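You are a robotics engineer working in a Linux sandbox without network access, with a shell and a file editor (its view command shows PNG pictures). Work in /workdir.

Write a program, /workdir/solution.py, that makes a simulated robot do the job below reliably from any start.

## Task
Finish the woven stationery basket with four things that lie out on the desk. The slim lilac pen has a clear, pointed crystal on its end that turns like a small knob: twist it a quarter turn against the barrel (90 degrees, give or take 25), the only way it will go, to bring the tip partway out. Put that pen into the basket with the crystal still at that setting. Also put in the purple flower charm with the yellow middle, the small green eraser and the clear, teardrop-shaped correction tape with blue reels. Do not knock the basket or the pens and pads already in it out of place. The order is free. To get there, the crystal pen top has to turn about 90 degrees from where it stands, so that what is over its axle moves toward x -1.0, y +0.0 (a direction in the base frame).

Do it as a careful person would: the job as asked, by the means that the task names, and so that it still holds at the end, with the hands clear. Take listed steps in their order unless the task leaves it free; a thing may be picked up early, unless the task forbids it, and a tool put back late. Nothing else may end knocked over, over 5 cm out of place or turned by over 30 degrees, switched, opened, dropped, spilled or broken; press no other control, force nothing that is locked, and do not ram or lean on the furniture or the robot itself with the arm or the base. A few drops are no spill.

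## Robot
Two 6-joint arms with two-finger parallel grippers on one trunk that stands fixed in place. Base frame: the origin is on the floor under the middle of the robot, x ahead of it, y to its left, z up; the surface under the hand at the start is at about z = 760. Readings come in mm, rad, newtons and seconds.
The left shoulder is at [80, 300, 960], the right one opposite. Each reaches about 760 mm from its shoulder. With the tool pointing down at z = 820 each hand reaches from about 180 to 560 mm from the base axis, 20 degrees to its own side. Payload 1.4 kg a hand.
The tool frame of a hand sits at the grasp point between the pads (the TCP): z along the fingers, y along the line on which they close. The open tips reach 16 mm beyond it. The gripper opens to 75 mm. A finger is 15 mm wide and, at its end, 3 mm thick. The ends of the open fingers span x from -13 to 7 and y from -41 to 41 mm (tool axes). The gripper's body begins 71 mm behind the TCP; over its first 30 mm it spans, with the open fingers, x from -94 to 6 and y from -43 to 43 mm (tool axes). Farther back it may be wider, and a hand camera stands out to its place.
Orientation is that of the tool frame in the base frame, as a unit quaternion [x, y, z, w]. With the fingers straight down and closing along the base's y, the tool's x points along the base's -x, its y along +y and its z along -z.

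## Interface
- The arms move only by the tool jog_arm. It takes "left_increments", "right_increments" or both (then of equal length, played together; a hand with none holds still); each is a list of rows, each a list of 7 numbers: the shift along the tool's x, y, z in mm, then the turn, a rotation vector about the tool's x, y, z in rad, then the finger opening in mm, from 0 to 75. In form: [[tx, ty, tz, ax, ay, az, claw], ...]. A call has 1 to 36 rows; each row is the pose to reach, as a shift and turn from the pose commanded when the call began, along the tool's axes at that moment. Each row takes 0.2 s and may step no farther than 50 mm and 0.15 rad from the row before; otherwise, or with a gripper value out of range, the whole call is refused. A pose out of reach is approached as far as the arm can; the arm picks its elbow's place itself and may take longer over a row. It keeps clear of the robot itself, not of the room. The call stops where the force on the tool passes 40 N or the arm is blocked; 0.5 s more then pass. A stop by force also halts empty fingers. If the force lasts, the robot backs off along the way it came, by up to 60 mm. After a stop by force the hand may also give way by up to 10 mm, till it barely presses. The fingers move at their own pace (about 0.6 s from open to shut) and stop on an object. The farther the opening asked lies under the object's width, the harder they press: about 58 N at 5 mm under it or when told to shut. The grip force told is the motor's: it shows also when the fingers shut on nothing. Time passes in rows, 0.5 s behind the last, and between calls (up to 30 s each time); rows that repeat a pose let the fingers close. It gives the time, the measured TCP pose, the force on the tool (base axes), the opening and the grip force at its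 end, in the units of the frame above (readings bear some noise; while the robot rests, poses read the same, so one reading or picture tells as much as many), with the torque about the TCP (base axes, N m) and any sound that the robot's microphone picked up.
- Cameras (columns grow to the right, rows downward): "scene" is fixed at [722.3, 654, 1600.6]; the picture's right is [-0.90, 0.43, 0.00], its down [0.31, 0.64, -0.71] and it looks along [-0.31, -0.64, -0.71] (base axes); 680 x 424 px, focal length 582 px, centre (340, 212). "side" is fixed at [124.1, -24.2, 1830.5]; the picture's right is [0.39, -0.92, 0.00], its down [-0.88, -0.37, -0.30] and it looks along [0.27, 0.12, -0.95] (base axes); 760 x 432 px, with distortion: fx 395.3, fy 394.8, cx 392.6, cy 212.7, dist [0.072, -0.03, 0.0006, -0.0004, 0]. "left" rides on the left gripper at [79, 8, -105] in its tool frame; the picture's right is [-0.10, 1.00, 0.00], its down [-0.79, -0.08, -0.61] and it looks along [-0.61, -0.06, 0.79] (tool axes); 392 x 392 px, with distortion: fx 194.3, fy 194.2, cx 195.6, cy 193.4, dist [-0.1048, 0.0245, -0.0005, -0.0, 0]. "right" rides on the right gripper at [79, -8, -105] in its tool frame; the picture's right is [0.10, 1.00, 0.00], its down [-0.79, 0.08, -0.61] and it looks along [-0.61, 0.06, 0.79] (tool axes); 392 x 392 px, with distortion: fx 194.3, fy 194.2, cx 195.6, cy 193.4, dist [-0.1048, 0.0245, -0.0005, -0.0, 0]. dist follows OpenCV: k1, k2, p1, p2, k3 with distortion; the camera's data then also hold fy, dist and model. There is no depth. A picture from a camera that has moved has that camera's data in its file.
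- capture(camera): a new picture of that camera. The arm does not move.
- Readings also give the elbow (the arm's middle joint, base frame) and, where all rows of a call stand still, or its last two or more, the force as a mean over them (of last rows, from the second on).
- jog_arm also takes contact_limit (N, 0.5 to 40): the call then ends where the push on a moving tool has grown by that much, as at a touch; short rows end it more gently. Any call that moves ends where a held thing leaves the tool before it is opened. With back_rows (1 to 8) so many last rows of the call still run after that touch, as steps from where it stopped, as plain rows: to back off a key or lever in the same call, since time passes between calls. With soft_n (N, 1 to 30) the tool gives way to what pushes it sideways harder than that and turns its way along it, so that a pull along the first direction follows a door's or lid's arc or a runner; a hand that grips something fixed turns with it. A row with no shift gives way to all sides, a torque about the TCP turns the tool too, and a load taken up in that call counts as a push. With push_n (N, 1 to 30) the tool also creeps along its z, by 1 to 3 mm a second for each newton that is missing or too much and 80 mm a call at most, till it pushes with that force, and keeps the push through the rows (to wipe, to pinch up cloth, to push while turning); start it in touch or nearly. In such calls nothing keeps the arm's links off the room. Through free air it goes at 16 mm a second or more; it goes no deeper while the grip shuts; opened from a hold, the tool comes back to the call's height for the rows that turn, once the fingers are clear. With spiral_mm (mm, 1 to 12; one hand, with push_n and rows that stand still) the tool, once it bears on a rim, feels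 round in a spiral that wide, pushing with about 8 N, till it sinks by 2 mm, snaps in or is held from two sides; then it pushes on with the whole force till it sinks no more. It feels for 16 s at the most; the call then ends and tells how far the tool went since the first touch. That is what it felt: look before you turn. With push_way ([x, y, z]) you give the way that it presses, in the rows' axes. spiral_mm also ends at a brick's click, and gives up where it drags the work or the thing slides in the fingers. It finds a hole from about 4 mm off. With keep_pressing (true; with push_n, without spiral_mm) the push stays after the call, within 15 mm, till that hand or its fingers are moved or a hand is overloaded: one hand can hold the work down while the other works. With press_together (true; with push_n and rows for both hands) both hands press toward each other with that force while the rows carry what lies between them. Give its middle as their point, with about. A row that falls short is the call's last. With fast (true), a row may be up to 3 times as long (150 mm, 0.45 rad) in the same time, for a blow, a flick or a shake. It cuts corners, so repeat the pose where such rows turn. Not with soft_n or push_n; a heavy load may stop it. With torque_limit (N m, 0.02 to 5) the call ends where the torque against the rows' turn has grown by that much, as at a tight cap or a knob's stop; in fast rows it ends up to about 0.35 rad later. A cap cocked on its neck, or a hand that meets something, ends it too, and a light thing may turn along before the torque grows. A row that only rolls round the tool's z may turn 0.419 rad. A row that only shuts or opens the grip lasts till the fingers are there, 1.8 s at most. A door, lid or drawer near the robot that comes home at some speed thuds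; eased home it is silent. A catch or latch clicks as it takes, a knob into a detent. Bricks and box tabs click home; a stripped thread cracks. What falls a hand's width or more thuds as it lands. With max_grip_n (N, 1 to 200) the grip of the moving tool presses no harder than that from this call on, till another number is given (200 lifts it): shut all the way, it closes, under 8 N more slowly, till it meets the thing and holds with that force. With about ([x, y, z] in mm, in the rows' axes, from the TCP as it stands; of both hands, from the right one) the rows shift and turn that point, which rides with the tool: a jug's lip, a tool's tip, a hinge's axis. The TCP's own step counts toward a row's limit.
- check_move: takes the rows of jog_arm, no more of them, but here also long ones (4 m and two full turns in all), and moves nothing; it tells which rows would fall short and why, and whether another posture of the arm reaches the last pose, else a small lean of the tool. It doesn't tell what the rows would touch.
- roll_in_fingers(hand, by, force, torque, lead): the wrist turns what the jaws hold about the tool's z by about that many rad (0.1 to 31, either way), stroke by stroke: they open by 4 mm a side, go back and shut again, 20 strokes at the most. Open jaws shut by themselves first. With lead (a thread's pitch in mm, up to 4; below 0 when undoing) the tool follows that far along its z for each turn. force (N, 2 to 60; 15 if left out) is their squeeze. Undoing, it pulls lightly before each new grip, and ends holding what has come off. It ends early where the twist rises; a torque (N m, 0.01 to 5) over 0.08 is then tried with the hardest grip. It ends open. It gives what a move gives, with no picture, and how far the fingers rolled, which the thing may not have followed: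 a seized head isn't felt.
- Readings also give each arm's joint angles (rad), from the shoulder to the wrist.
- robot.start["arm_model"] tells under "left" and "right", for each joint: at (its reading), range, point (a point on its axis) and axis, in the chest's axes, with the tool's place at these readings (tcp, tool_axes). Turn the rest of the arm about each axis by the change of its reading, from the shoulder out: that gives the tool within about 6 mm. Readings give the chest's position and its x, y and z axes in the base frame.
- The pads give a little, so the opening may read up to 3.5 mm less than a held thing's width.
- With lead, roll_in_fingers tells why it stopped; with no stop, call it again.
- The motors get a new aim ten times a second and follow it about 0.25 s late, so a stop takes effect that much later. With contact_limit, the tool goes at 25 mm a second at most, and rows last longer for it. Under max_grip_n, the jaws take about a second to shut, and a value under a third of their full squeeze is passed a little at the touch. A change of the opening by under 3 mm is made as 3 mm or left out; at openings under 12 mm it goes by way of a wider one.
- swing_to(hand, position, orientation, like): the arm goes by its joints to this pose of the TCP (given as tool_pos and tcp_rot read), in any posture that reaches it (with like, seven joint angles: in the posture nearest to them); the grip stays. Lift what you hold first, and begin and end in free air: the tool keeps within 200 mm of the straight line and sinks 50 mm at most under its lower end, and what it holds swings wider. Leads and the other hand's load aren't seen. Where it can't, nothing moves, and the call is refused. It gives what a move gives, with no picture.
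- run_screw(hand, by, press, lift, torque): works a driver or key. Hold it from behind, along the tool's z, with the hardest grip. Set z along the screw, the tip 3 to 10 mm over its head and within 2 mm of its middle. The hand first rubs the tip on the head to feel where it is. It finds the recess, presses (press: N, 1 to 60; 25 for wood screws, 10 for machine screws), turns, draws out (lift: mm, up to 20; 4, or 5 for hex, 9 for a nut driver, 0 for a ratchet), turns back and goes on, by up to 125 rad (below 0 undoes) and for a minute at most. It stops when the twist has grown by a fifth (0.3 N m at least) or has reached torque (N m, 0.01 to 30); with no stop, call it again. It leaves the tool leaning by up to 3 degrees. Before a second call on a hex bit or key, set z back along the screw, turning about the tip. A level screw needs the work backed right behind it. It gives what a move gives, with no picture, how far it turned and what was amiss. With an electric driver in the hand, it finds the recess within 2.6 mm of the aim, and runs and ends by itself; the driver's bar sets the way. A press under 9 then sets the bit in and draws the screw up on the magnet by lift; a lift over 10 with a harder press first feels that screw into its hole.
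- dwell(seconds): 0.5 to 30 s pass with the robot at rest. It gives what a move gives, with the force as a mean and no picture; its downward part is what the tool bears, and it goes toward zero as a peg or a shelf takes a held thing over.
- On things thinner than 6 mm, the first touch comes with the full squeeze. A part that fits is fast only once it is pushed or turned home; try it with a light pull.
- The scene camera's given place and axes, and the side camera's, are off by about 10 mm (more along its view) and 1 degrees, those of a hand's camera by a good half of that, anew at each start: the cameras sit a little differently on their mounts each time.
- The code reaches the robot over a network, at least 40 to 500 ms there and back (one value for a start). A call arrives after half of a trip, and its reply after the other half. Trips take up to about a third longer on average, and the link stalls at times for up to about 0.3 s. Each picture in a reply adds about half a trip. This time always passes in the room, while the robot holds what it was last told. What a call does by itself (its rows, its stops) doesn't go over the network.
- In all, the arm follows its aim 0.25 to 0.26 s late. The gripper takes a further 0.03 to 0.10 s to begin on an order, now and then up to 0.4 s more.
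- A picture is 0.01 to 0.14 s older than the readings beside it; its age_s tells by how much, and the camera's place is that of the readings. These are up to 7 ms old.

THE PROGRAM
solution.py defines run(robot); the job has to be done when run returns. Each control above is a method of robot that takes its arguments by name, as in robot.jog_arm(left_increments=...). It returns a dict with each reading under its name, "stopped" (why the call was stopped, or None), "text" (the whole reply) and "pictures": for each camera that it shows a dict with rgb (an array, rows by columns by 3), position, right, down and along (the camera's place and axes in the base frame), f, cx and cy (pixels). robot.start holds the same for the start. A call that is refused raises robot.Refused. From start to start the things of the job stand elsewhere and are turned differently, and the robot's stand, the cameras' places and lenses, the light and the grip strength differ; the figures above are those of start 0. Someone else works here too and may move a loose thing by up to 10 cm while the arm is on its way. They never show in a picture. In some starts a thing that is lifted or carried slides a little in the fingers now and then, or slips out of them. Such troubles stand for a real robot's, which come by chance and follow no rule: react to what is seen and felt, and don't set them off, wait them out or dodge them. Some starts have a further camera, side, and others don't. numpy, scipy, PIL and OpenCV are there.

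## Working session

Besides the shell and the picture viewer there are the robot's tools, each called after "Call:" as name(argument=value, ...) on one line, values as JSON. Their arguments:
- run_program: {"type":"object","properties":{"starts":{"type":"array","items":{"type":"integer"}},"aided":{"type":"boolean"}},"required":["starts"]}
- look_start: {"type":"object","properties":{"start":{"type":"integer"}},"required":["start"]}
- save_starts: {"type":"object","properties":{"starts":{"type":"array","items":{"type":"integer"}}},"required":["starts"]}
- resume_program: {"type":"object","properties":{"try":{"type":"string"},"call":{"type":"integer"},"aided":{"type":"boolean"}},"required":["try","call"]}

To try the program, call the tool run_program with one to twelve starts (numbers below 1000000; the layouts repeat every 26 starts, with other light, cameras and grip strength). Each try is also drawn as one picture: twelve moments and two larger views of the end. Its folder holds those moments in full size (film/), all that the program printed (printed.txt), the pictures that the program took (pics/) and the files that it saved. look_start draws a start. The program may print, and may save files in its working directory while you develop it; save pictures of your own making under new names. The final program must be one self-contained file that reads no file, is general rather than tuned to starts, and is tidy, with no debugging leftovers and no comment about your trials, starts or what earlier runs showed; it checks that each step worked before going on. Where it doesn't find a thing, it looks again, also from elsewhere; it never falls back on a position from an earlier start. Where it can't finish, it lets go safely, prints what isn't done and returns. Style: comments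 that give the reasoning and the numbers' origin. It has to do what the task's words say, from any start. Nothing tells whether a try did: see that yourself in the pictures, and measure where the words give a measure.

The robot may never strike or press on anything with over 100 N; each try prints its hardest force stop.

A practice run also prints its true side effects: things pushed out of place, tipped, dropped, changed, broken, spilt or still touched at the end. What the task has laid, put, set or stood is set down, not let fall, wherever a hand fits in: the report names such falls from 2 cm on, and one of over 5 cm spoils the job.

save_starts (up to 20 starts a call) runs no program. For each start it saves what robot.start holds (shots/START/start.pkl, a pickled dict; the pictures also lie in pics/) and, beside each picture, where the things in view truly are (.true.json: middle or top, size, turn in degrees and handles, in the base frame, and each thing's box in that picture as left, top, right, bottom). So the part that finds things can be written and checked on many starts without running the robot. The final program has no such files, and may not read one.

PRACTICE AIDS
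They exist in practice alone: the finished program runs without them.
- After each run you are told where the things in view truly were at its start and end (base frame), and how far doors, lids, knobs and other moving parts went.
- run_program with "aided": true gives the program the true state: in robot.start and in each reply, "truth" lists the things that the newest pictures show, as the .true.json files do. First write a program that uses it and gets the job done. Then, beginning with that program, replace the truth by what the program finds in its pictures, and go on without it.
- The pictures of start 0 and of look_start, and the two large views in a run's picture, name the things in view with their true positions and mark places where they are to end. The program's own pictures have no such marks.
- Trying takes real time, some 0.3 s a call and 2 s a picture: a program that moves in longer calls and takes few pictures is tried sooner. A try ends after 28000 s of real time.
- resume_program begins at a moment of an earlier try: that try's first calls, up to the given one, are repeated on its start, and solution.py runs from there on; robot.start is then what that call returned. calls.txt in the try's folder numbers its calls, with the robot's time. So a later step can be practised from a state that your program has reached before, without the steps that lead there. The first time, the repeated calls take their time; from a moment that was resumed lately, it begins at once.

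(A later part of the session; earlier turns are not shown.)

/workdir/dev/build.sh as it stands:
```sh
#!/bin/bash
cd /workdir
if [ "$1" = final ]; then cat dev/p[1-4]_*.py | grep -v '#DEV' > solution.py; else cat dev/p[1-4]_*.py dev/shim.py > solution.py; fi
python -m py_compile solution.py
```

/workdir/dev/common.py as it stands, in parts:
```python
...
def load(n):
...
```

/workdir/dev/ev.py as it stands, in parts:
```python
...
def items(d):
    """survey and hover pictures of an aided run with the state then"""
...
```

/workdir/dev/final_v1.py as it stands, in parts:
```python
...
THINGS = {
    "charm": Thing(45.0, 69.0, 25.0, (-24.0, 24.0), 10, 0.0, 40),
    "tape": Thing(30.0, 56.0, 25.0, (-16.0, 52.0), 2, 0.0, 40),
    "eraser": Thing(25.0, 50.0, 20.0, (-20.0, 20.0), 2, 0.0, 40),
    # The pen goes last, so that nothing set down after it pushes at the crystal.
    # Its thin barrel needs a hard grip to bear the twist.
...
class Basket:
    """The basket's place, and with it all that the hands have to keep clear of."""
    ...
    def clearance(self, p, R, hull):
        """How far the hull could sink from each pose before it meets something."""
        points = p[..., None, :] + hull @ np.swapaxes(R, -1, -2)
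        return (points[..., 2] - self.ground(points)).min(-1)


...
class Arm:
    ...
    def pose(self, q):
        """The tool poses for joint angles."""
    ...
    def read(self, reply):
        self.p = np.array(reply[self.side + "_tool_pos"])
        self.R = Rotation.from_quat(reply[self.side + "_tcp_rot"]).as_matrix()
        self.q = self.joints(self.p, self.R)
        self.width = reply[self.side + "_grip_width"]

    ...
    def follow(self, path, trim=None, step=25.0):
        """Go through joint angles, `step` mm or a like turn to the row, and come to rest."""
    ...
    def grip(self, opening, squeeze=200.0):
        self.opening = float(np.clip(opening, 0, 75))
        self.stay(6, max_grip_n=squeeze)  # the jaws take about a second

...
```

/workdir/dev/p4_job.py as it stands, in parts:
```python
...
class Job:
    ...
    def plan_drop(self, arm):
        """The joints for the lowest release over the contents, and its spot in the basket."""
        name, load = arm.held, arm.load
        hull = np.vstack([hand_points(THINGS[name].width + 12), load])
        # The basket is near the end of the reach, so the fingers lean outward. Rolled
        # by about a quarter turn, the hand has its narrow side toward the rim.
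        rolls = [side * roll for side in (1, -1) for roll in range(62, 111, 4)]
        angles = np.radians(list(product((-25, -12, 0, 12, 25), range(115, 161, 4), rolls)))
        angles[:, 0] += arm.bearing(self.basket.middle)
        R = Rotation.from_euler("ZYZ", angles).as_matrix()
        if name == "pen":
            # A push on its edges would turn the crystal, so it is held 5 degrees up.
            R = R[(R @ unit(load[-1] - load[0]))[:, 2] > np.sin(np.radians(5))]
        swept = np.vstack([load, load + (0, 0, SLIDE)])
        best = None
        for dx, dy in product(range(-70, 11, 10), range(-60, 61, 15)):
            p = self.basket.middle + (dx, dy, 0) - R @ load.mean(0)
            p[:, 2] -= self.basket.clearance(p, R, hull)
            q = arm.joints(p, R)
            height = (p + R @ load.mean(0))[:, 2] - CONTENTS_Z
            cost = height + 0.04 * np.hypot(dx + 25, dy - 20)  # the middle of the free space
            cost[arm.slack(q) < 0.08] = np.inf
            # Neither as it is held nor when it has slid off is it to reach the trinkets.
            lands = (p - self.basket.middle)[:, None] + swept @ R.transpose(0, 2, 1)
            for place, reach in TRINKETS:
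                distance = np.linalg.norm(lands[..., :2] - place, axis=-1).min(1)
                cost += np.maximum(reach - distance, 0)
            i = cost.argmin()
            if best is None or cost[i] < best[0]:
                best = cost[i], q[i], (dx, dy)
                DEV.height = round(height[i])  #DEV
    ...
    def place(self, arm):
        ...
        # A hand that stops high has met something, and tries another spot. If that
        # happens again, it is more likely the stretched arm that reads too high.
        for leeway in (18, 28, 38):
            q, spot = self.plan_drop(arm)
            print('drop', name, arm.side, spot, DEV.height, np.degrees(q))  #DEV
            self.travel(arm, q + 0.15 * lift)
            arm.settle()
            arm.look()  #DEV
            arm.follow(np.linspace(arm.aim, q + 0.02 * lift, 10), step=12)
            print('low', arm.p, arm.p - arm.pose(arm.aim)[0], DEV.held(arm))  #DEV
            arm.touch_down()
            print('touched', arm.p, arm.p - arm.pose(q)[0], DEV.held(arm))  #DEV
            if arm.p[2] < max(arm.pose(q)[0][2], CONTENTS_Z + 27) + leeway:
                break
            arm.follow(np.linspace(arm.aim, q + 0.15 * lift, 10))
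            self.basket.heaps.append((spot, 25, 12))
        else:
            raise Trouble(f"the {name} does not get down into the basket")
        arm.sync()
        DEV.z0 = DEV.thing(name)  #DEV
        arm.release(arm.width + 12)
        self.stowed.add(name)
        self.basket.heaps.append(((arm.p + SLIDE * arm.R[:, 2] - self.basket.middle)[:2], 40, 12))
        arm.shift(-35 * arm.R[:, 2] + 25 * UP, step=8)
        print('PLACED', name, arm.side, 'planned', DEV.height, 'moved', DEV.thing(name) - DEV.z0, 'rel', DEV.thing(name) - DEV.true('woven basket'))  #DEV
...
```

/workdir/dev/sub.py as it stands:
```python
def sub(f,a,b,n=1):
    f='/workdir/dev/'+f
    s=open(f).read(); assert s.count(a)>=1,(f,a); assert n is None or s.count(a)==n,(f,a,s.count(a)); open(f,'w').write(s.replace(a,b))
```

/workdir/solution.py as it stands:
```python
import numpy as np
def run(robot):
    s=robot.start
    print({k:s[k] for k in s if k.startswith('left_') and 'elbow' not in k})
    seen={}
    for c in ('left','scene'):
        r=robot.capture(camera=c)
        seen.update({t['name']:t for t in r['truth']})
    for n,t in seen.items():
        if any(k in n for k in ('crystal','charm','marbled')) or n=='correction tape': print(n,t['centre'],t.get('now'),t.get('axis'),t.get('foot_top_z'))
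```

Call:
resume_program(try="024_start104", call=237, aided=true)

```text
start 104: the program ran to its end; ended at 414 s after 2 calls; force stops 0; side effects: crystal pen is still touched; picture: runs/025_start104/film.png
truly, at the start (base frame, mm): lilac crystal pen middle [330.0, -23.0, 764.0], turned 0.0 degrees; crystal pen top middle [331.0, -111.0, 766.0], turned to 0.0 degrees (shut 0.0, open 180.0); woven basket middle [683.0, 45.0, 809.0], turned -90.0 degrees; flower charm middle [303.0, 321.0, 766.0], turned -164.0 degrees; marbled eraser middle [233.0, 302.0, 765.0], turned -163.0 degrees; correction tape middle [397.0, -177.0, 766.0], turned -134.0 degrees; correction tape takeup reel middle [398.0, -179.0, 765.0], turned to 0.0 degrees (shut 0.0, open 360.0); correction tape supply reel middle [385.0, -166.0, 765.0], turned to 0.0 degrees (shut 0.0, open 360.0); floral pocket mirror middle [541.0, 205.0, 765.0], turned -130.0 degrees; order pad middle [585.0, 390.0, 764.0], turned -86.0 degrees; grey floral bag clip lever middle [570.0, 118.0, 781.0], turned to -0.0 degrees (shut 0.0, open 20.0); lemon print bag clip lever middle [577.0, 82.0, 781.0], turned to -0.0 degrees (shut 0.0, open 20.0); pink flower magnet middle [638.0, 148.0, 783.0], turned -90.0 degrees; cream note card middle [540.0, 540.0, 761.0], turned -90.0 degrees; lemon print bag clip middle [580.0, 83.0, 775.0], turned -69.0 degrees; yellow flower magnet middle [636.0, 124.0, 783.0], turned -90.0 degrees
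truly, at the end (base frame, mm): lilac crystal pen middle [581.0, 24.0, 792.0], turned 116.0 degrees; crystal pen top middle [656.0, 67.0, 804.0], turned to 95.3 degrees (shut 0.0, open 180.0); woven basket middle [683.0, 45.0, 809.0], turned -90.0 degrees; flower charm middle [631.0, 56.0, 781.0], turned -123.0 degrees; marbled eraser middle [614.0, 15.0, 783.0], turned -17.0 degrees; correction tape middle [693.0, 63.0, 780.0], turned -176.0 degrees; floral click pen middle [606.0, 41.0, 774.0], turned 85.0 degrees; teal highlighter middle [629.0, 26.0, 776.0], turned 86.0 degrees; lemon print bag clip lever middle [577.0, 82.0, 781.0], turned to -0.0 degrees (shut 0.0, open 20.0); lemon print bag clip middle [580.0, 83.0, 775.0], turned -69.0 degrees; giant paper clip middle [634.0, 8.0, 771.0], turned -88.0 degrees; white pencil middle [625.0, -13.0, 774.0], turned 83.0 degrees; long marker cap middle [571.0, -18.0, 775.0], turned 83.0 degrees; black twin marker middle [636.0, -26.0, 775.0], turned 83.0 degrees; grey floral bag clip lever middle [569.0, 118.0, 781.0], turned to -0.0 degrees (shut 0.0, open 20.0); grey floral bag clip middle [571.0, 120.0, 775.0], turned -55.0 degrees
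truly, parts that move: crystal pen top turns from 0 (shut) to 180 (open) degrees: 0 at the start, 0 to 95.3 on the way, 95.3 at the end; correction tape takeup reel turns from 0 (shut) to 360 (open) degrees: 0 at the start, 0 to 0 on the way, 0 at the end; correction tape supply reel turns from 0 (shut) to 360 (open) degrees: 0 at the start, -0.1 to 0 on the way, -0.1 at the end; grey floral bag clip lever turns from 0 (shut) to 20 (open) degrees: -0 at the start, -0 to -0 on the way, -0 at the end; lemon print bag clip lever turns from 0 (shut) to 20 (open) degrees: -0 at the start, -0 to -0 on the way, -0 at the end; label maker power key slides from 0 (shut) to 2 (open) mm: -0 at the start, -0 to -0 on the way, -0 at the end; biscuit clip lever turns from 0 (shut) to 16 (open) degrees: -0 at the start, -0 to -0 on the way, -0 at the end; ink pad lid turns from 0 (shut) to 178 (open) degrees: -0 at the start, -0 to -0 on the way, -0 at the end
{'left_tool_pos': [599.0, 32.1, 812.8], 'left_tcp_rot': [-0.249, 0.934, -0.227, 0.122], 'left_force': [-1.9, 0.2, 1.2], 'left_torque': [-0.03, 0.05, 0.02], 'left_grip_width': 6.2, 'left_gripper_force': 58.4, 'left_joint angles': [0.34, 1.204, 0.0, 0.712, 0.752, 1.34, 0.918]}
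lilac crystal pen [581.0, 24.0, 792.0] None None [782.0, 803.0]
crystal pen top [656.0, 67.0, 804.0] 95.3 [0.86, 0.49, 0.13] None
flower charm [631.0, 56.0, 781.0] None None [766.0, 797.0]
marbled eraser [614.0, 15.0, 783.0] None None [771.0, 796.0]
correction tape [693.0, 63.0, 780.0] None None [769.0, 790.0]
```

Call:
resume_program(try="024_start104", call=239, aided=true)

```text
start 104: the program ran to its end; ended at 418 s after 2 calls; force stops 0; side effects: highlighter is still touched; crystal pen is still touched; picture: runs/026_start104/film.png
truly, at the start (base frame, mm): lilac crystal pen middle [330.0, -23.0, 764.0], turned 0.0 degrees; crystal pen top middle [331.0, -111.0, 766.0], turned to 0.0 degrees (shut 0.0, open 180.0); woven basket middle [683.0, 45.0, 809.0], turned -90.0 degrees; flower charm middle [303.0, 321.0, 766.0], turned -164.0 degrees; marbled eraser middle [233.0, 302.0, 765.0], turned -163.0 degrees; correction tape middle [397.0, -177.0, 766.0], turned -134.0 degrees; correction tape takeup reel middle [398.0, -179.0, 765.0], turned to 0.0 degrees (shut 0.0, open 360.0); correction tape supply reel middle [385.0, -166.0, 765.0], turned to 0.0 degrees (shut 0.0, open 360.0); floral pocket mirror middle [541.0, 205.0, 765.0], turned -130.0 degrees; order pad middle [585.0, 390.0, 764.0], turned -86.0 degrees; grey floral bag clip lever middle [570.0, 118.0, 781.0], turned to -0.0 degrees (shut 0.0, open 20.0); lemon print bag clip lever middle [577.0, 82.0, 781.0], turned to -0.0 degrees (shut 0.0, open 20.0); pink flower magnet middle [638.0, 148.0, 783.0], turned -90.0 degrees; cream note card middle [540.0, 540.0, 761.0], turned -90.0 degrees; lemon print bag clip middle [580.0, 83.0, 775.0], turned -69.0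 degrees; yellow flower magnet middle [636.0, 124.0, 783.0], turned -90.0 degrees
truly, at the end (base frame, mm): lilac crystal pen middle [590.0, 19.0, 786.0], turned 115.0 degrees; crystal pen top middle [666.0, 61.0, 800.0], turned to 125.4 degrees (shut 0.0, open 180.0); woven basket middle [683.0, 45.0, 809.0], turned -90.0 degrees; flower charm middle [638.0, 59.0, 781.0], turned -122.0 degrees; marbled eraser middle [618.0, 8.0, 781.0], turned -27.0 degrees; correction tape middle [694.0, 63.0, 780.0], turned -175.0 degrees; floral click pen middle [607.0, 41.0, 774.0], turned 85.0 degrees; teal highlighter middle [629.0, 25.0, 776.0], turned 85.0 degrees; giant paper clip middle [634.0, 8.0, 771.0], turned -88.0 degrees; white pencil middle [625.0, -16.0, 774.0], turned 84.0 degrees; lemon print bag clip lever middle [577.0, 82.0, 781.0], turned to -0.0 degrees (shut 0.0, open 20.0); lemon print bag clip middle [580.0, 83.0, 775.0], turned -69.0 degrees; long marker cap middle [571.0, -20.0, 775.0], turned 84.0 degrees; black twin marker middle [636.0, -27.0, 775.0], turned 84.0 degrees; teal highlighter cap middle [677.0, 22.0, 777.0], turned 85.0 degrees; grey floral bag clip lever middle [569.0, 118.0, 781.0], turned to -0.0 degrees (shut 0.0, open 20.0)
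truly, parts that move: crystal pen top turns from 0 (shut) to 180 (open) degrees: 0 at the start, 0 to 125.4 on the way, 125.4 at the end; correction tape takeup reel turns from 0 (shut) to 360 (open) degrees: 0 at the start, 0 to 0 on the way, 0 at the end; correction tape supply reel turns from 0 (shut) to 360 (open) degrees: 0 at the start, 0 to 0 on the way, 0 at the end; grey floral bag clip lever turns from 0 (shut) to 20 (open) degrees: -0 at the start, -0 to -0 on the way, -0 at the end; lemon print bag clip lever turns from 0 (shut) to 20 (open) degrees: -0 at the start, -0 to -0 on the way, -0 at the end
{'left_tool_pos': [608.0, 28.0, 807.5], 'left_tcp_rot': [-0.245, 0.928, -0.246, 0.138], 'left_force': [-8.9, 2.3, 1.4], 'left_torque': [0.02, -0.04, 0.05], 'left_grip_width': 6.2, 'left_gripper_force': 58.4, 'left_joint angles': [0.339, 1.211, 0.0, 0.738, 0.67, 1.328, 0.92]}
lilac crystal pen [590.0, 19.0, 786.0] None None [775.0, 797.0]
crystal pen top [666.0, 61.0, 800.0] 125.4 [0.86, 0.49, 0.15] None
flower charm [638.0, 59.0, 781.0] None None [766.0, 795.0]
marbled eraser [618.0, 8.0, 781.0] None None [768.0, 795.0]
correction tape [694.0, 63.0, 780.0] None None [769.0, 790.0]
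```

Call:
resume_program(try="024_start104", call=240, aided=true)

```text
start 104: the program ran to its end; ended at 420 s after 2 calls; force stops 0; side effects: none; picture: runs/027_start104/film.png
truly, at the start (base frame, mm): lilac crystal pen middle [330.0, -23.0, 764.0], turned 0.0 degrees; crystal pen top middle [331.0, -111.0, 766.0], turned to 0.0 degrees (shut 0.0, open 180.0); woven basket middle [683.0, 45.0, 809.0], turned -90.0 degrees; flower charm middle [303.0, 321.0, 766.0], turned -164.0 degrees; marbled eraser middle [233.0, 302.0, 765.0], turned -163.0 degrees; correction tape middle [397.0, -177.0, 766.0], turned -134.0 degrees; correction tape takeup reel middle [398.0, -179.0, 765.0], turned to 0.0 degrees (shut 0.0, open 360.0); correction tape supply reel middle [385.0, -166.0, 765.0], turned to 0.0 degrees (shut 0.0, open 360.0); floral pocket mirror middle [541.0, 205.0, 765.0], turned -130.0 degrees; order pad middle [585.0, 390.0, 764.0], turned -86.0 degrees; grey floral bag clip lever middle [570.0, 118.0, 781.0], turned to -0.0 degrees (shut 0.0, open 20.0); lemon print bag clip lever middle [577.0, 82.0, 781.0], turned to -0.0 degrees (shut 0.0, open 20.0); pink flower magnet middle [638.0, 148.0, 783.0], turned -90.0 degrees; cream note card middle [540.0, 540.0, 761.0], turned -90.0 degrees; lemon print bag clip middle [580.0, 83.0, 775.0], turned -69.0 degrees; yellow flower magnet middle [636.0, 124.0, 783.0], turned -90.0 degrees
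truly, at the end (base frame, mm): lilac crystal pen middle [591.0, 15.0, 781.0], turned 130.0 degrees; crystal pen top middle [667.0, 55.0, 803.0], turned to 125.4 degrees (shut 0.0, open 180.0); woven basket middle [683.0, 45.0, 809.0], turned -90.0 degrees; flower charm middle [638.0, 59.0, 781.0], turned -122.0 degrees; marbled eraser middle [620.0, 7.0, 781.0], turned -36.0 degrees; correction tape middle [694.0, 63.0, 780.0], turned -175.0 degrees; floral click pen middle [607.0, 41.0, 774.0], turned 85.0 degrees; teal highlighter middle [629.0, 26.0, 776.0], turned 85.0 degrees; giant paper clip middle [634.0, 8.0, 771.0], turned -88.0 degrees; white pencil middle [625.0, -16.0, 774.0], turned 84.0 degrees; lemon print bag clip lever middle [577.0, 82.0, 781.0], turned to -0.0 degrees (shut 0.0, open 20.0); lemon print bag clip middle [580.0, 83.0, 775.0], turned -69.0 degrees; long marker cap middle [571.0, -21.0, 775.0], turned 84.0 degrees; black twin marker middle [636.0, -28.0, 775.0], turned 84.0 degrees; teal highlighter cap middle [677.0, 23.0, 777.0], turned 85.0 degrees; correction tape takeup reel middle [693.0, 61.0, 779.0], turned to 0.0 degrees (shut 0.0, open 360.0)
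truly, parts that move: crystal pen top turns from 0 (shut) to 180 (open) degrees: 0 at the start, 0 to 125.4 on the way, 125.4 at the end; correction tape takeup reel turns from 0 (shut) to 360 (open) degrees: 0 at the start, 0 to 0 on the way, 0 at the end; correction tape supply reel turns from 0 (shut) to 360 (open) degrees: 0 at the start, 0 to 0 on the way, 0 at the end; grey floral bag clip lever turns from 0 (shut) to 20 (open) degrees: -0 at the start, -0 to -0 on the way, -0 at the end; lemon print bag clip lever turns from 0 (shut) to 20 (open) degrees: -0 at the start, -0 to -0 on the way, -0 at the end
{'left_tool_pos': [608.8, 26.8, 810.3], 'left_tcp_rot': [-0.244, 0.927, -0.247, 0.14], 'left_force': [-3.0, 0.5, 0.5], 'left_mean force': [-2.13, 0.95, 0.51], 'left_torque': [-0.02, -0.03, 0.01], 'left_grip_width': 18.1, 'left_gripper_force': 0.0, 'left_joint angles': [0.34, 1.211, 0.0, 0.731, 0.672, 1.328, 0.922]}
lilac crystal pen [591.0, 15.0, 781.0] None None [766.0, 796.0]
crystal pen top [667.0, 55.0, 803.0] 125.4 [0.85, 0.46, 0.25] None
flower charm [638.0, 59.0, 781.0] None None [766.0, 795.0]
marbled eraser [620.0, 7.0, 781.0] None None [768.0, 794.0]
correction tape [694.0, 63.0, 780.0] None None [769.0, 790.0]
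```

```bash
cd /workdir; cat > dev/probe_grip.py <<'E'
import numpy as np
from scipy.spatial.transform import Rotation
GRIP=1.0
def show(robot,tag,s):
    seen={}
    for c in ('left',):
        r=robot.capture(camera=c)
        seen.update({t['name']:t for t in r['truth']})
    print(tag,s['left_tool_pos'],s['left_grip_width'],s['left_gripper_force'],s.get('stopped'),[(t['centre'],t.get('now'),t.get('axis')) for n,t in seen.items() if 'crystal' in n])
def run(robot):
    s=robot.start
    show(robot,'start',s)
    s=robot.jog_arm(left_increments=[[0,0,0,0,0,0,0]]*6,max_grip_n=GRIP)
    show(robot,'slack',s)
    for k in range(2):
        R=Rotation.from_quat(s['left_tcp_rot']).as_matrix()
        s=robot.jog_arm(left_increments=[[0,0,0,0,0,0,0]]*12,push_n=2.0,push_way=(-R[2]).tolist())
        show(robot,'down',s)
    s=robot.jog_arm(left_increments=[[0,0,0,0,0,0,18]]*6,max_grip_n=200)
    show(robot,'open',s)
E
cp dev/probe_grip.py solution.py
```

```text
(no output)
```

Call:
resume_program(try="024_start104", call=237, aided=true)

```text
start 104: the program ran to its end; ended at 425 s after 9 calls; force stops 0; side effects: click pen is still touched; highlighter is still touched; picture: runs/028_start104/film.png
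truly, at the start (base frame, mm): lilac crystal pen middle [330.0, -23.0, 764.0], turned 0.0 degrees; crystal pen top middle [331.0, -111.0, 766.0], turned to 0.0 degrees (shut 0.0, open 180.0); woven basket middle [683.0, 45.0, 809.0], turned -90.0 degrees; flower charm middle [303.0, 321.0, 766.0], turned -164.0 degrees; marbled eraser middle [233.0, 302.0, 765.0], turned -163.0 degrees; correction tape middle [397.0, -177.0, 766.0], turned -134.0 degrees; correction tape takeup reel middle [398.0, -179.0, 765.0], turned to 0.0 degrees (shut 0.0, open 360.0); correction tape supply reel middle [385.0, -166.0, 765.0], turned to 0.0 degrees (shut 0.0, open 360.0); floral pocket mirror middle [541.0, 205.0, 765.0], turned -130.0 degrees; order pad middle [585.0, 390.0, 764.0], turned -86.0 degrees; grey floral bag clip lever middle [570.0, 118.0, 781.0], turned to -0.0 degrees (shut 0.0, open 20.0); lemon print bag clip lever middle [577.0, 82.0, 781.0], turned to -0.0 degrees (shut 0.0, open 20.0); pink flower magnet middle [638.0, 148.0, 783.0], turned -90.0 degrees; cream note card middle [540.0, 540.0, 761.0], turned -90.0 degrees; lemon print bag clip middle [580.0, 83.0, 775.0], turned -69.0 degrees; yellow flower magnet middle [636.0, 124.0, 783.0], turned -90.0 degrees
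truly, at the end (base frame, mm): lilac crystal pen middle [585.0, 18.0, 783.0], turned 114.0 degrees; crystal pen top middle [655.0, 66.0, 805.0], turned to 95.3 degrees (shut 0.0, open 180.0); woven basket middle [683.0, 44.0, 809.0], turned -90.0 degrees; flower charm middle [634.0, 55.0, 781.0], turned -122.0 degrees; marbled eraser middle [618.0, 7.0, 781.0], turned -32.0 degrees; correction tape middle [694.0, 63.0, 780.0], turned -175.0 degrees; floral click pen middle [607.0, 40.0, 774.0], turned 85.0 degrees; teal highlighter middle [630.0, 26.0, 776.0], turned 85.0 degrees; giant paper clip middle [634.0, 7.0, 771.0], turned -88.0 degrees; lemon print bag clip lever middle [577.0, 82.0, 781.0], turned to -0.0 degrees (shut 0.0, open 20.0); white pencil middle [625.0, -16.0, 774.0], turned 84.0 degrees; lemon print bag clip middle [580.0, 83.0, 775.0], turned -69.0 degrees; long marker cap middle [571.0, -22.0, 775.0], turned 84.0 degrees; black twin marker middle [636.0, -28.0, 775.0], turned 84.0 degrees; teal highlighter cap middle [678.0, 23.0, 776.0], turned 85.0 degrees; grey floral bag clip lever middle [569.0, 118.0, 781.0], turned to -0.0 degrees (shut 0.0, open 20.0)
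truly, parts that move: crystal pen top turns from 0 (shut) to 180 (open) degrees: 0 at the start, 0 to 95.3 on the way, 95.3 at the end; correction tape takeup reel turns from 0 (shut) to 360 (open) degrees: 0 at the start, 0 to 0 on the way, 0 at the end; correction tape supply reel turns from 0 (shut) to 360 (open) degrees: 0 at the start, 0 to 0 on the way, 0 at the end; grey floral bag clip lever turns from 0 (shut) to 20 (open) degrees: -0 at the start, -0 to -0 on the way, -0 at the end; lemon print bag clip lever turns from 0 (shut) to 20 (open) degrees: -0 at the start, -0 to -0 on the way, -0 at the end
start [599.0, 32.1, 812.8] 6.2 58.4 None [([581.0, 24.0, 792.0], None, None), ([656.0, 67.0, 804.0], 95.3, [0.86, 0.49, 0.13])]
slack [598.6, 32.7, 809.3] 7.2 4.9 None [([581.0, 24.0, 787.0], None, None), ([654.0, 69.0, 805.0], 95.3, [0.84, 0.51, 0.2])]
down [602.1, 28.9, 806.0] 7.2 4.8 None [([585.0, 20.0, 784.0], None, None), ([657.0, 65.0, 804.0], 95.3, [0.83, 0.52, 0.22])]
down [602.0, 28.3, 805.5] 7.2 5.0 None [([585.0, 19.0, 784.0], None, None), ([657.0, 65.0, 804.0], 95.3, [0.83, 0.52, 0.23])]
open [604.9, 27.7, 806.2] 18.1 0.0 None [([585.0, 18.0, 782.0], None, None), ([655.0, 66.0, 805.0], 95.3, [0.8, 0.54, 0.25])]
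```

```bash
cd /workdir; cat > solution.py <<'E'
import numpy as np
from scipy.spatial.transform import Rotation
def show(robot,tag,s):
    r=robot.capture(camera='left')
    seen={t['name']:t for t in r['truth']}
    r=robot.capture(camera='scene')
    seen.update({t['name']:t for t in r['truth']})
    print(tag,s['left_tool_pos'],s['left_grip_width'],s['left_gripper_force'],s.get('stopped'),[(t['centre'],t.get('now'),t.get('axis')) for n,t in seen.items() if 'crystal' in n])
def run(robot):
    s=robot.start
    show(robot,'start',s)
    for g in (12,8,5,3,1):
        s=robot.jog_arm(left_increments=[[0,0,0,0,0,0,0]]*6,max_grip_n=g)
        show(robot,g,s)
    R=Rotation.from_quat(s['left_tcp_rot']).as_matrix()
    for d in (-30,30):
        s=robot.jog_arm(left_increments=[[*(R[2]*d*k/3),0,0,0,0] for k in (1,2,3,3)])
        show(robot,d,s)
    s=robot.dwell(seconds=10)
    show(robot,'dwell',s)
E
```

```text
(no output)
```

Call:
resume_program(try="024_start104", call=236, aided=true)

```text
start 104: the program ran to its end; ended at 442 s after 26 calls; force stops 0; side effects: crystal pen is still touched; crystal pen does not stay where it was left; picture: runs/029_start104/film.png
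truly, at the start (base frame, mm): lilac crystal pen middle [330.0, -23.0, 764.0], turned 0.0 degrees; crystal pen top middle [331.0, -111.0, 766.0], turned to 0.0 degrees (shut 0.0, open 180.0); woven basket middle [683.0, 45.0, 809.0], turned -90.0 degrees; flower charm middle [303.0, 321.0, 766.0], turned -164.0 degrees; marbled eraser middle [233.0, 302.0, 765.0], turned -163.0 degrees; correction tape middle [397.0, -177.0, 766.0], turned -134.0 degrees; correction tape takeup reel middle [398.0, -179.0, 765.0], turned to 0.0 degrees (shut 0.0, open 360.0); correction tape supply reel middle [385.0, -166.0, 765.0], turned to 0.0 degrees (shut 0.0, open 360.0); floral pocket mirror middle [541.0, 205.0, 765.0], turned -130.0 degrees; order pad middle [585.0, 390.0, 764.0], turned -86.0 degrees; grey floral bag clip lever middle [570.0, 118.0, 781.0], turned to -0.0 degrees (shut 0.0, open 20.0); lemon print bag clip lever middle [577.0, 82.0, 781.0], turned to -0.0 degrees (shut 0.0, open 20.0); pink flower magnet middle [638.0, 148.0, 783.0], turned -90.0 degrees; cream note card middle [540.0, 540.0, 761.0], turned -90.0 degrees; lemon print bag clip middle [580.0, 83.0, 775.0], turned -69.0 degrees; yellow flower magnet middle [636.0, 124.0, 783.0], turned -90.0 degrees
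truly, at the end (base frame, mm): lilac crystal pen middle [594.0, 18.0, 856.0], turned 113.0 degrees; crystal pen top middle [668.0, 61.0, 874.0], turned to 95.3 degrees (shut 0.0, open 180.0); woven basket middle [683.0, 45.0, 809.0], turned -90.0 degrees; flower charm middle [631.0, 56.0, 781.0], turned -123.0 degrees; marbled eraser middle [614.0, 15.0, 783.0], turned -17.0 degrees; correction tape middle [693.0, 63.0, 780.0], turned -176.0 degrees; teal highlighter middle [629.0, 26.0, 776.0], turned 86.0 degrees; floral click pen middle [606.0, 41.0, 774.0], turned 85.0 degrees; lemon print bag clip lever middle [577.0, 82.0, 781.0], turned to -0.0 degrees (shut 0.0, open 20.0); giant paper clip middle [634.0, 8.0, 771.0], turned -88.0 degrees; white pencil middle [625.0, -13.0, 774.0], turned 83.0 degrees; lemon print bag clip middle [580.0, 83.0, 775.0], turned -69.0 degrees; long marker cap middle [571.0, -18.0, 775.0], turned 83.0 degrees; black twin marker middle [636.0, -26.0, 775.0], turned 83.0 degrees; teal highlighter cap middle [677.0, 23.0, 777.0], turned 86.0 degrees; correction tape takeup reel middle [693.0, 61.0, 779.0], turned to 0.0 degrees (shut 0.0, open 360.0)
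truly, parts that move: crystal pen top turns from 0 (shut) to 180 (open) degrees: 0 at the start, 0 to 95.3 on the way, 95.3 at the end; correction tape takeup reel turns from 0 (shut) to 360 (open) degrees: 0 at the start, 0 to 0 on the way, 0 at the end; correction tape supply reel turns from 0 (shut) to 360 (open) degrees: 0 at the start, -0.1 to 0 on the way, -0.1 at the end; grey floral bag clip lever turns from 0 (shut) to 20 (open) degrees: -0 at the start, -0 to -0 on the way, -0 at the end; lemon print bag clip lever turns from 0 (shut) to 20 (open) degrees: -0 at the start, -0 to -0 on the way, -0 at the end; label maker power key slides from 0 (shut) to 2 (open) mm: -0 at the start, -0 to -0 on the way, -0 at the end; biscuit clip lever turns from 0 (shut) to 16 (open) degrees: -0 at the start, -0 to -0 on the way, -0 at the end; ink pad lid turns from 0 (shut) to 178 (open) degrees: -0 at the start, -0 to -0 on the way, -0 at the end
start [612.4, 28.5, 885.9] 6.2 58.4 None [([597.0, 20.0, 863.0], None, None), ([671.0, 63.0, 882.0], 95.3, [0.84, 0.49, 0.21])]
12 [612.5, 28.6, 885.8] 6.8 14.6 None [([597.0, 20.0, 863.0], None, None), ([671.0, 63.0, 882.0], 95.3, [0.84, 0.49, 0.21])]
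8 [612.8, 28.3, 887.5] 7.0 7.6 None [([597.0, 20.0, 864.0], None, None), ([671.0, 63.0, 883.0], 95.3, [0.84, 0.49, 0.21])]
5 [612.7, 28.2, 887.4] 7.0 7.1 None [([597.0, 20.0, 864.0], None, None), ([671.0, 63.0, 883.0], 95.3, [0.84, 0.49, 0.21])]
3 [612.7, 28.1, 887.2] 7.0 7.3 None [([597.0, 19.0, 864.0], None, None), ([671.0, 63.0, 883.0], 95.3, [0.84, 0.49, 0.21])]
1 [611.7, 29.6, 877.6] 7.2 5.8 None [([595.0, 20.0, 855.0], None, None), ([669.0, 63.0, 873.0], 95.3, [0.85, 0.49, 0.2])]
-30 [611.6, 29.2, 851.4] 7.2 5.8 None [([596.0, 19.0, 827.0], None, None), ([670.0, 62.0, 846.0], 95.3, [0.84, 0.49, 0.21])]
30 [611.9, 28.8, 878.8] 7.2 5.5 None [([595.0, 18.0, 858.0], None, None), ([669.0, 61.0, 876.0], 95.3, [0.85, 0.49, 0.21])]
dwell [611.3, 28.5, 875.4] 7.2 5.8 None [([594.0, 18.0, 856.0], None, None), ([668.0, 61.0, 874.0], 95.3, [0.85, 0.49, 0.2])]
```

```bash
cd /workdir; cat dev/t44.py; grep -h "drop pen" runs/02[0-3]*/printed.txt
```

```text
import sys; sys.path.insert(0,'/workdir'); sys.path.insert(0,'/workdir/dev')
from common import *
import solution as S
from solution import *
class Fake:
    Refused=ValueError
    def __init__(s,st): s.start=st
    def swing_to(s,**k): return s.start
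st,T=load(0);S.DEV=Fake(st)
job=S.Job(Fake(st))
for bx,by,side,f in ((733,-5,1,1),(745,0,1,1),(720,-10,1,1),(733,-55,1,1),(683,-5,1,1),(683,-55,1,1),(633,-55,1,1),(733,45,0,-1),(683,45,0,-1)):
    B=job.basket=S.Basket(np.array([bx,by,828.]));arm=job.arms[side]
    load=np.outer(np.linspace(-42,120,9),(f,0,0))+(0,0,10)
    hull=np.vstack([hand_points(18.5),load])
    rolls=[sg*r for r in range(62,111,4) for sg in (1,-1)]
    ang=np.radians(list(product((-25,-12,0,12,25),range(115,161,4),rolls)))
    R=Rotation.from_euler("ZYZ",ang+(arm.bearing(B.middle),0,0)).as_matrix()
    k=(R@unit(load[-1]-load[0]))[:,2]>np.sin(np.radians(5)); R=R[k];ang=ang[k]
    rows=[]
    for dx,dy in product(range(-70,21,10),range(-60,76,15)):
        p=B.middle+(dx,dy,0)-R@load.mean(0); p[:,2]-=B.clearance(p,R,hull)
        q=arm.joints(p,R); h=(p+R@load.mean(0))[:,2]-CONTENTS_Z; h[arm.slack(q)<0.08]=999
        pts=(p-B.middle)[:,None]+load@R.transpose(0,2,1)
        d=np.linalg.norm(pts[...,:2]-(-47,95),axis=-1).min(1)
        dc=np.linalg.norm(pts[...,:2]-(-100,50),axis=-1).min(1)
        rows+= [(h[i],d[i],dc[i],dx,dy,*np.degrees(ang[i])) for i in range(len(h))]
    rows=np.array(rows)
    print(bx,by,side)
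    for dmin in (0,35,45,55):
        r=rows[(rows[:,1]>=dmin)&(rows[:,2]>40)]; print('   ',dmin,r[r[:,0].argmin()].round())
drop pen right [ 0. 30.  0.] 30 [ 18.4  56.8  57.1  33.3   3.1 105.2]
drop pen right [ 0. 45.  0.] 32 [ 21.4  74.2  27.5  37.4   2.5 107.2]
drop pen right [ 0. 45.  0.] 32 [ 20.5  74.5  26.8  37.7   2.4 107.2]
drop pen right [ 0. 30.  0.] 31 [ 20.1  73.2  26.9  43.    3.1 105.9]
drop pen right [ 0. 30.  0.] 30 [ 15.8  73.   24.9  49.2   2.8 105.7]
drop pen left [-10. -60.   0.] 48 [ -22.1   78.1   29.5   15.5   -1.6 -109. ]
drop pen right [ 0. 60.  0.] 26 [17.4 76.2 27.9 32.2 12.  97.7]
drop pen right (-10, 60) 53 [ 22.4  81.   26.1  11.9   1.6 109.1]
drop pen right (-10, 60) 48 [ 22.   81.1  23.2  18.8   1.6 109. ]
drop pen right (-10, 60) 48 [ 22.   81.5  22.5  19.1   1.6 109. ]
drop pen right (-10, 60) 54 [ 22.1  81.1  25.7  12.2   1.6 109.1]
drop pen right (0, -45) 36 [ 23.9  72.4  25.7  44.9  -2.4 -98.8]
drop pen right (-60, -60) 50 [  26.9   64.3   34.    53.1    4.4 -109.9]
drop pen right (-60, -60) 49 [  25.2   66.1   30.6   54.6    4.5 -110.1]
drop pen right (-60, -60) 50 [  26.9   66.    30.6   54.7    4.4 -109.9]
drop pen left (-50, 0) 16 [-22.2  70.6  27.1  53.9  -5.9 -67.2]
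drop pen left (-50, 0) 16 [-24.   72.   24.4  55.1  -5.9 -67.3]
drop pen left (-40, 15) 28 [-17.6  74.1  23.9  41.9  -9.7 -66.7]
drop pen left (-40, 15) 28 [-17.9  74.8  22.6  42.5  -9.7 -66.7]
drop pen left (-10, -60) 43 [-21.8  82.9  24.8   7.4  -2.1 -97. ]
drop pen left (-30, 15) 28 [-28.6  70.9  22.5  65.7  -2.1 111.5]
```

```bash
cd /workdir; python - <<'E'
import sys; sys.path.insert(0,'dev')
from sub import sub
f='p4_job.py'
sub(f,'''            # A push on its edges would turn the crystal, so it is held 5 degrees up.
''','''            # A rub on the crystal's half would turn it, so the tip is to touch first.
''')
sub(f,'''            # Neither as it is held nor when''','''            if name == "pen":  # that half is also to stay 20 mm over all that lies there
                cost += np.maximum(20 - self.basket.clearance(p, R, load[len(load) // 2:]), 0)
            # Neither as it is held nor when''')
sub(f,'''            arm.follow(np.linspace(arm.aim, q + 0.02 * lift, 10), step=12)
''','''            if name == "pen":
                # Should its upper half meet something all the same, the pen pivots in
                # the slackest grip before the crystal can be turned.
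                arm.follow(np.linspace(arm.aim, q + 0.06 * lift, 10))
                arm.grip(0, 1)
            arm.follow(np.linspace(arm.aim, q + 0.02 * lift, 10), step=12)
''')
sub(f,'''                break
            arm.follow(np.linspace(arm.aim, q + 0.15 * lift, 10))
''','''                break
            arm.grip(0, THINGS[name].squeeze)
            arm.follow(np.linspace(arm.aim, q + 0.15 * lift, 10))
''')
E
dev/build.sh; cat > dev/t47.py <<'E'
import sys; sys.path.insert(0,'/workdir'); sys.path.insert(0,'/workdir/dev')
from common import *
import solution as S, types
from solution import *
O=types.ModuleType('O'); exec(open('dev/final_v1.py').read(),O.__dict__)
class Fake:
    Refused=ValueError
    def __init__(s,st): s.start=st
    def swing_to(s,**k): return s.start
st,T=load(0);S.DEV=Fake(st)
for bx,by,side,f in ((733,-5,1,1),(733,-5,0,1),(733,-55,1,1),(683,-5,1,1),(683,-55,1,1),(633,-55,1,1),(733,45,0,-1),(733,45,0,1),(683,45,0,-1),(683,45,0,1)):
  for M in (O,S):
    job=M.Job(Fake(st));B=job.basket=M.Basket(np.array([bx,by,828.]))
    for name,a,ff in (('charm',0,1),('tape',1,1),('eraser',0,1),('pen',side,f)):
        arm=job.arms[a];arm.held=name;arm.load=np.outer(np.linspace(*THINGS[name].ends,9),(ff,0,0))+(0,0,10)
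        q,spot=job.plan_drop(arm);p,R=arm.pose(q)
        if name!='pen': B.heaps.append(((p+25*R[:,2]-B.middle)[:2],40,12))
    pts=p+arm.load@R.T
    print(bx,by,side,f,spot,'h',round(pts[:,2].mean()-778),'tip',round(pts[0,2]-778),'elev',round(np.degrees(np.arcsin(f*R[2,0]))),'upper clear',round(B.clearance(p,R,arm.load[4:])),np.degrees(q).round())
E
python dev/t47.py
```

```text
733 -5 1 1 (-60, -60) h 50 tip 41 elev 6 upper clear 38 [  27.   64.   35.   52.    4. -110.]
733 -5 1 1 (-60, -60) h 50 tip 41 elev 6 upper clear 38 [  27.   64.   35.   52.    4. -110.]
733 -5 0 1 (-10, -60) h 43 tip 33 elev 7 upper clear 0 [-22.  83.  24.   8.  -2. -97.]
733 -5 0 1 (-30, 15) h 53 tip 46 elev 5 upper clear 32 [-30.  72.  26.  42.  -4. 103.]
733 -55 1 1 (0, 45) h 35 tip 26 elev 6 upper clear 0 [ 19.  76.  27.  29.  -8. 105.]
733 -55 1 1 (-30, -45) h 37 tip 28 elev 6 upper clear 25 [  23.   72.   22.   58.    4. -110.]
683 -5 1 1 (-30, -45) h 37 tip 27 elev 7 upper clear 25 [ 16.  70.  23.  66.  -1. 113.]
683 -5 1 1 (-30, -45) h 37 tip 27 elev 7 upper clear 25 [ 16.  70.  23.  66.  -1. 113.]
683 -55 1 1 (10, -30) h 28 tip 20 elev 5 upper clear 15 [ 29.  74.  27.  40. -13. -83.]
683 -55 1 1 (10, -30) h 32 tip 24 elev 6 upper clear 20 [ 29.  70.  37.  30. -14. -84.]
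633 -55 1 1 (-30, -45) h 26 tip 19 elev 5 upper clear 26 [ 32.  66.  33.  59. -14. -71.]
633 -55 1 1 (-30, -45) h 26 tip 19 elev 5 upper clear 26 [ 32.  66.  33.  59. -14. -71.]
733 45 0 -1 (-40, 0) h 28 tip 21 elev 5 upper clear 16 [-19.  74.  24.  41.  -9. -72.]
733 45 0 -1 (-40, 15) h 32 tip 17 elev 10 upper clear 20 [-18.  72.  28.  40. -10. -63.]
733 45 0 1 (-30, -45) h 34 tip 26 elev 6 upper clear 12 [-18.  75.  25.  34.  -2. -96.]
733 45 0 1 (-20, -45) h 39 tip 30 elev 6 upper clear 27 [-17.  75.  27.  29.  -2. -96.]
683 45 0 -1 (-30, -30) h 16 tip 7 elev 7 upper clear 4 [-26.  73.  24.  50.   2. -81.]
683 45 0 -1 (-20, -15) h 29 tip 19 elev 7 upper clear 20 [-23.  68.  33.  42.  -7.  87.]
683 45 0 1 (-30, -45) h 23 tip 12 elev 8 upper clear 1 [-17.  70.  37.  34. -11. -89.]
683 45 0 1 (-30, 15) h 28 tip 20 elev 6 upper clear 16 [-28.  69.  27.  64.  -2. 111.]
```

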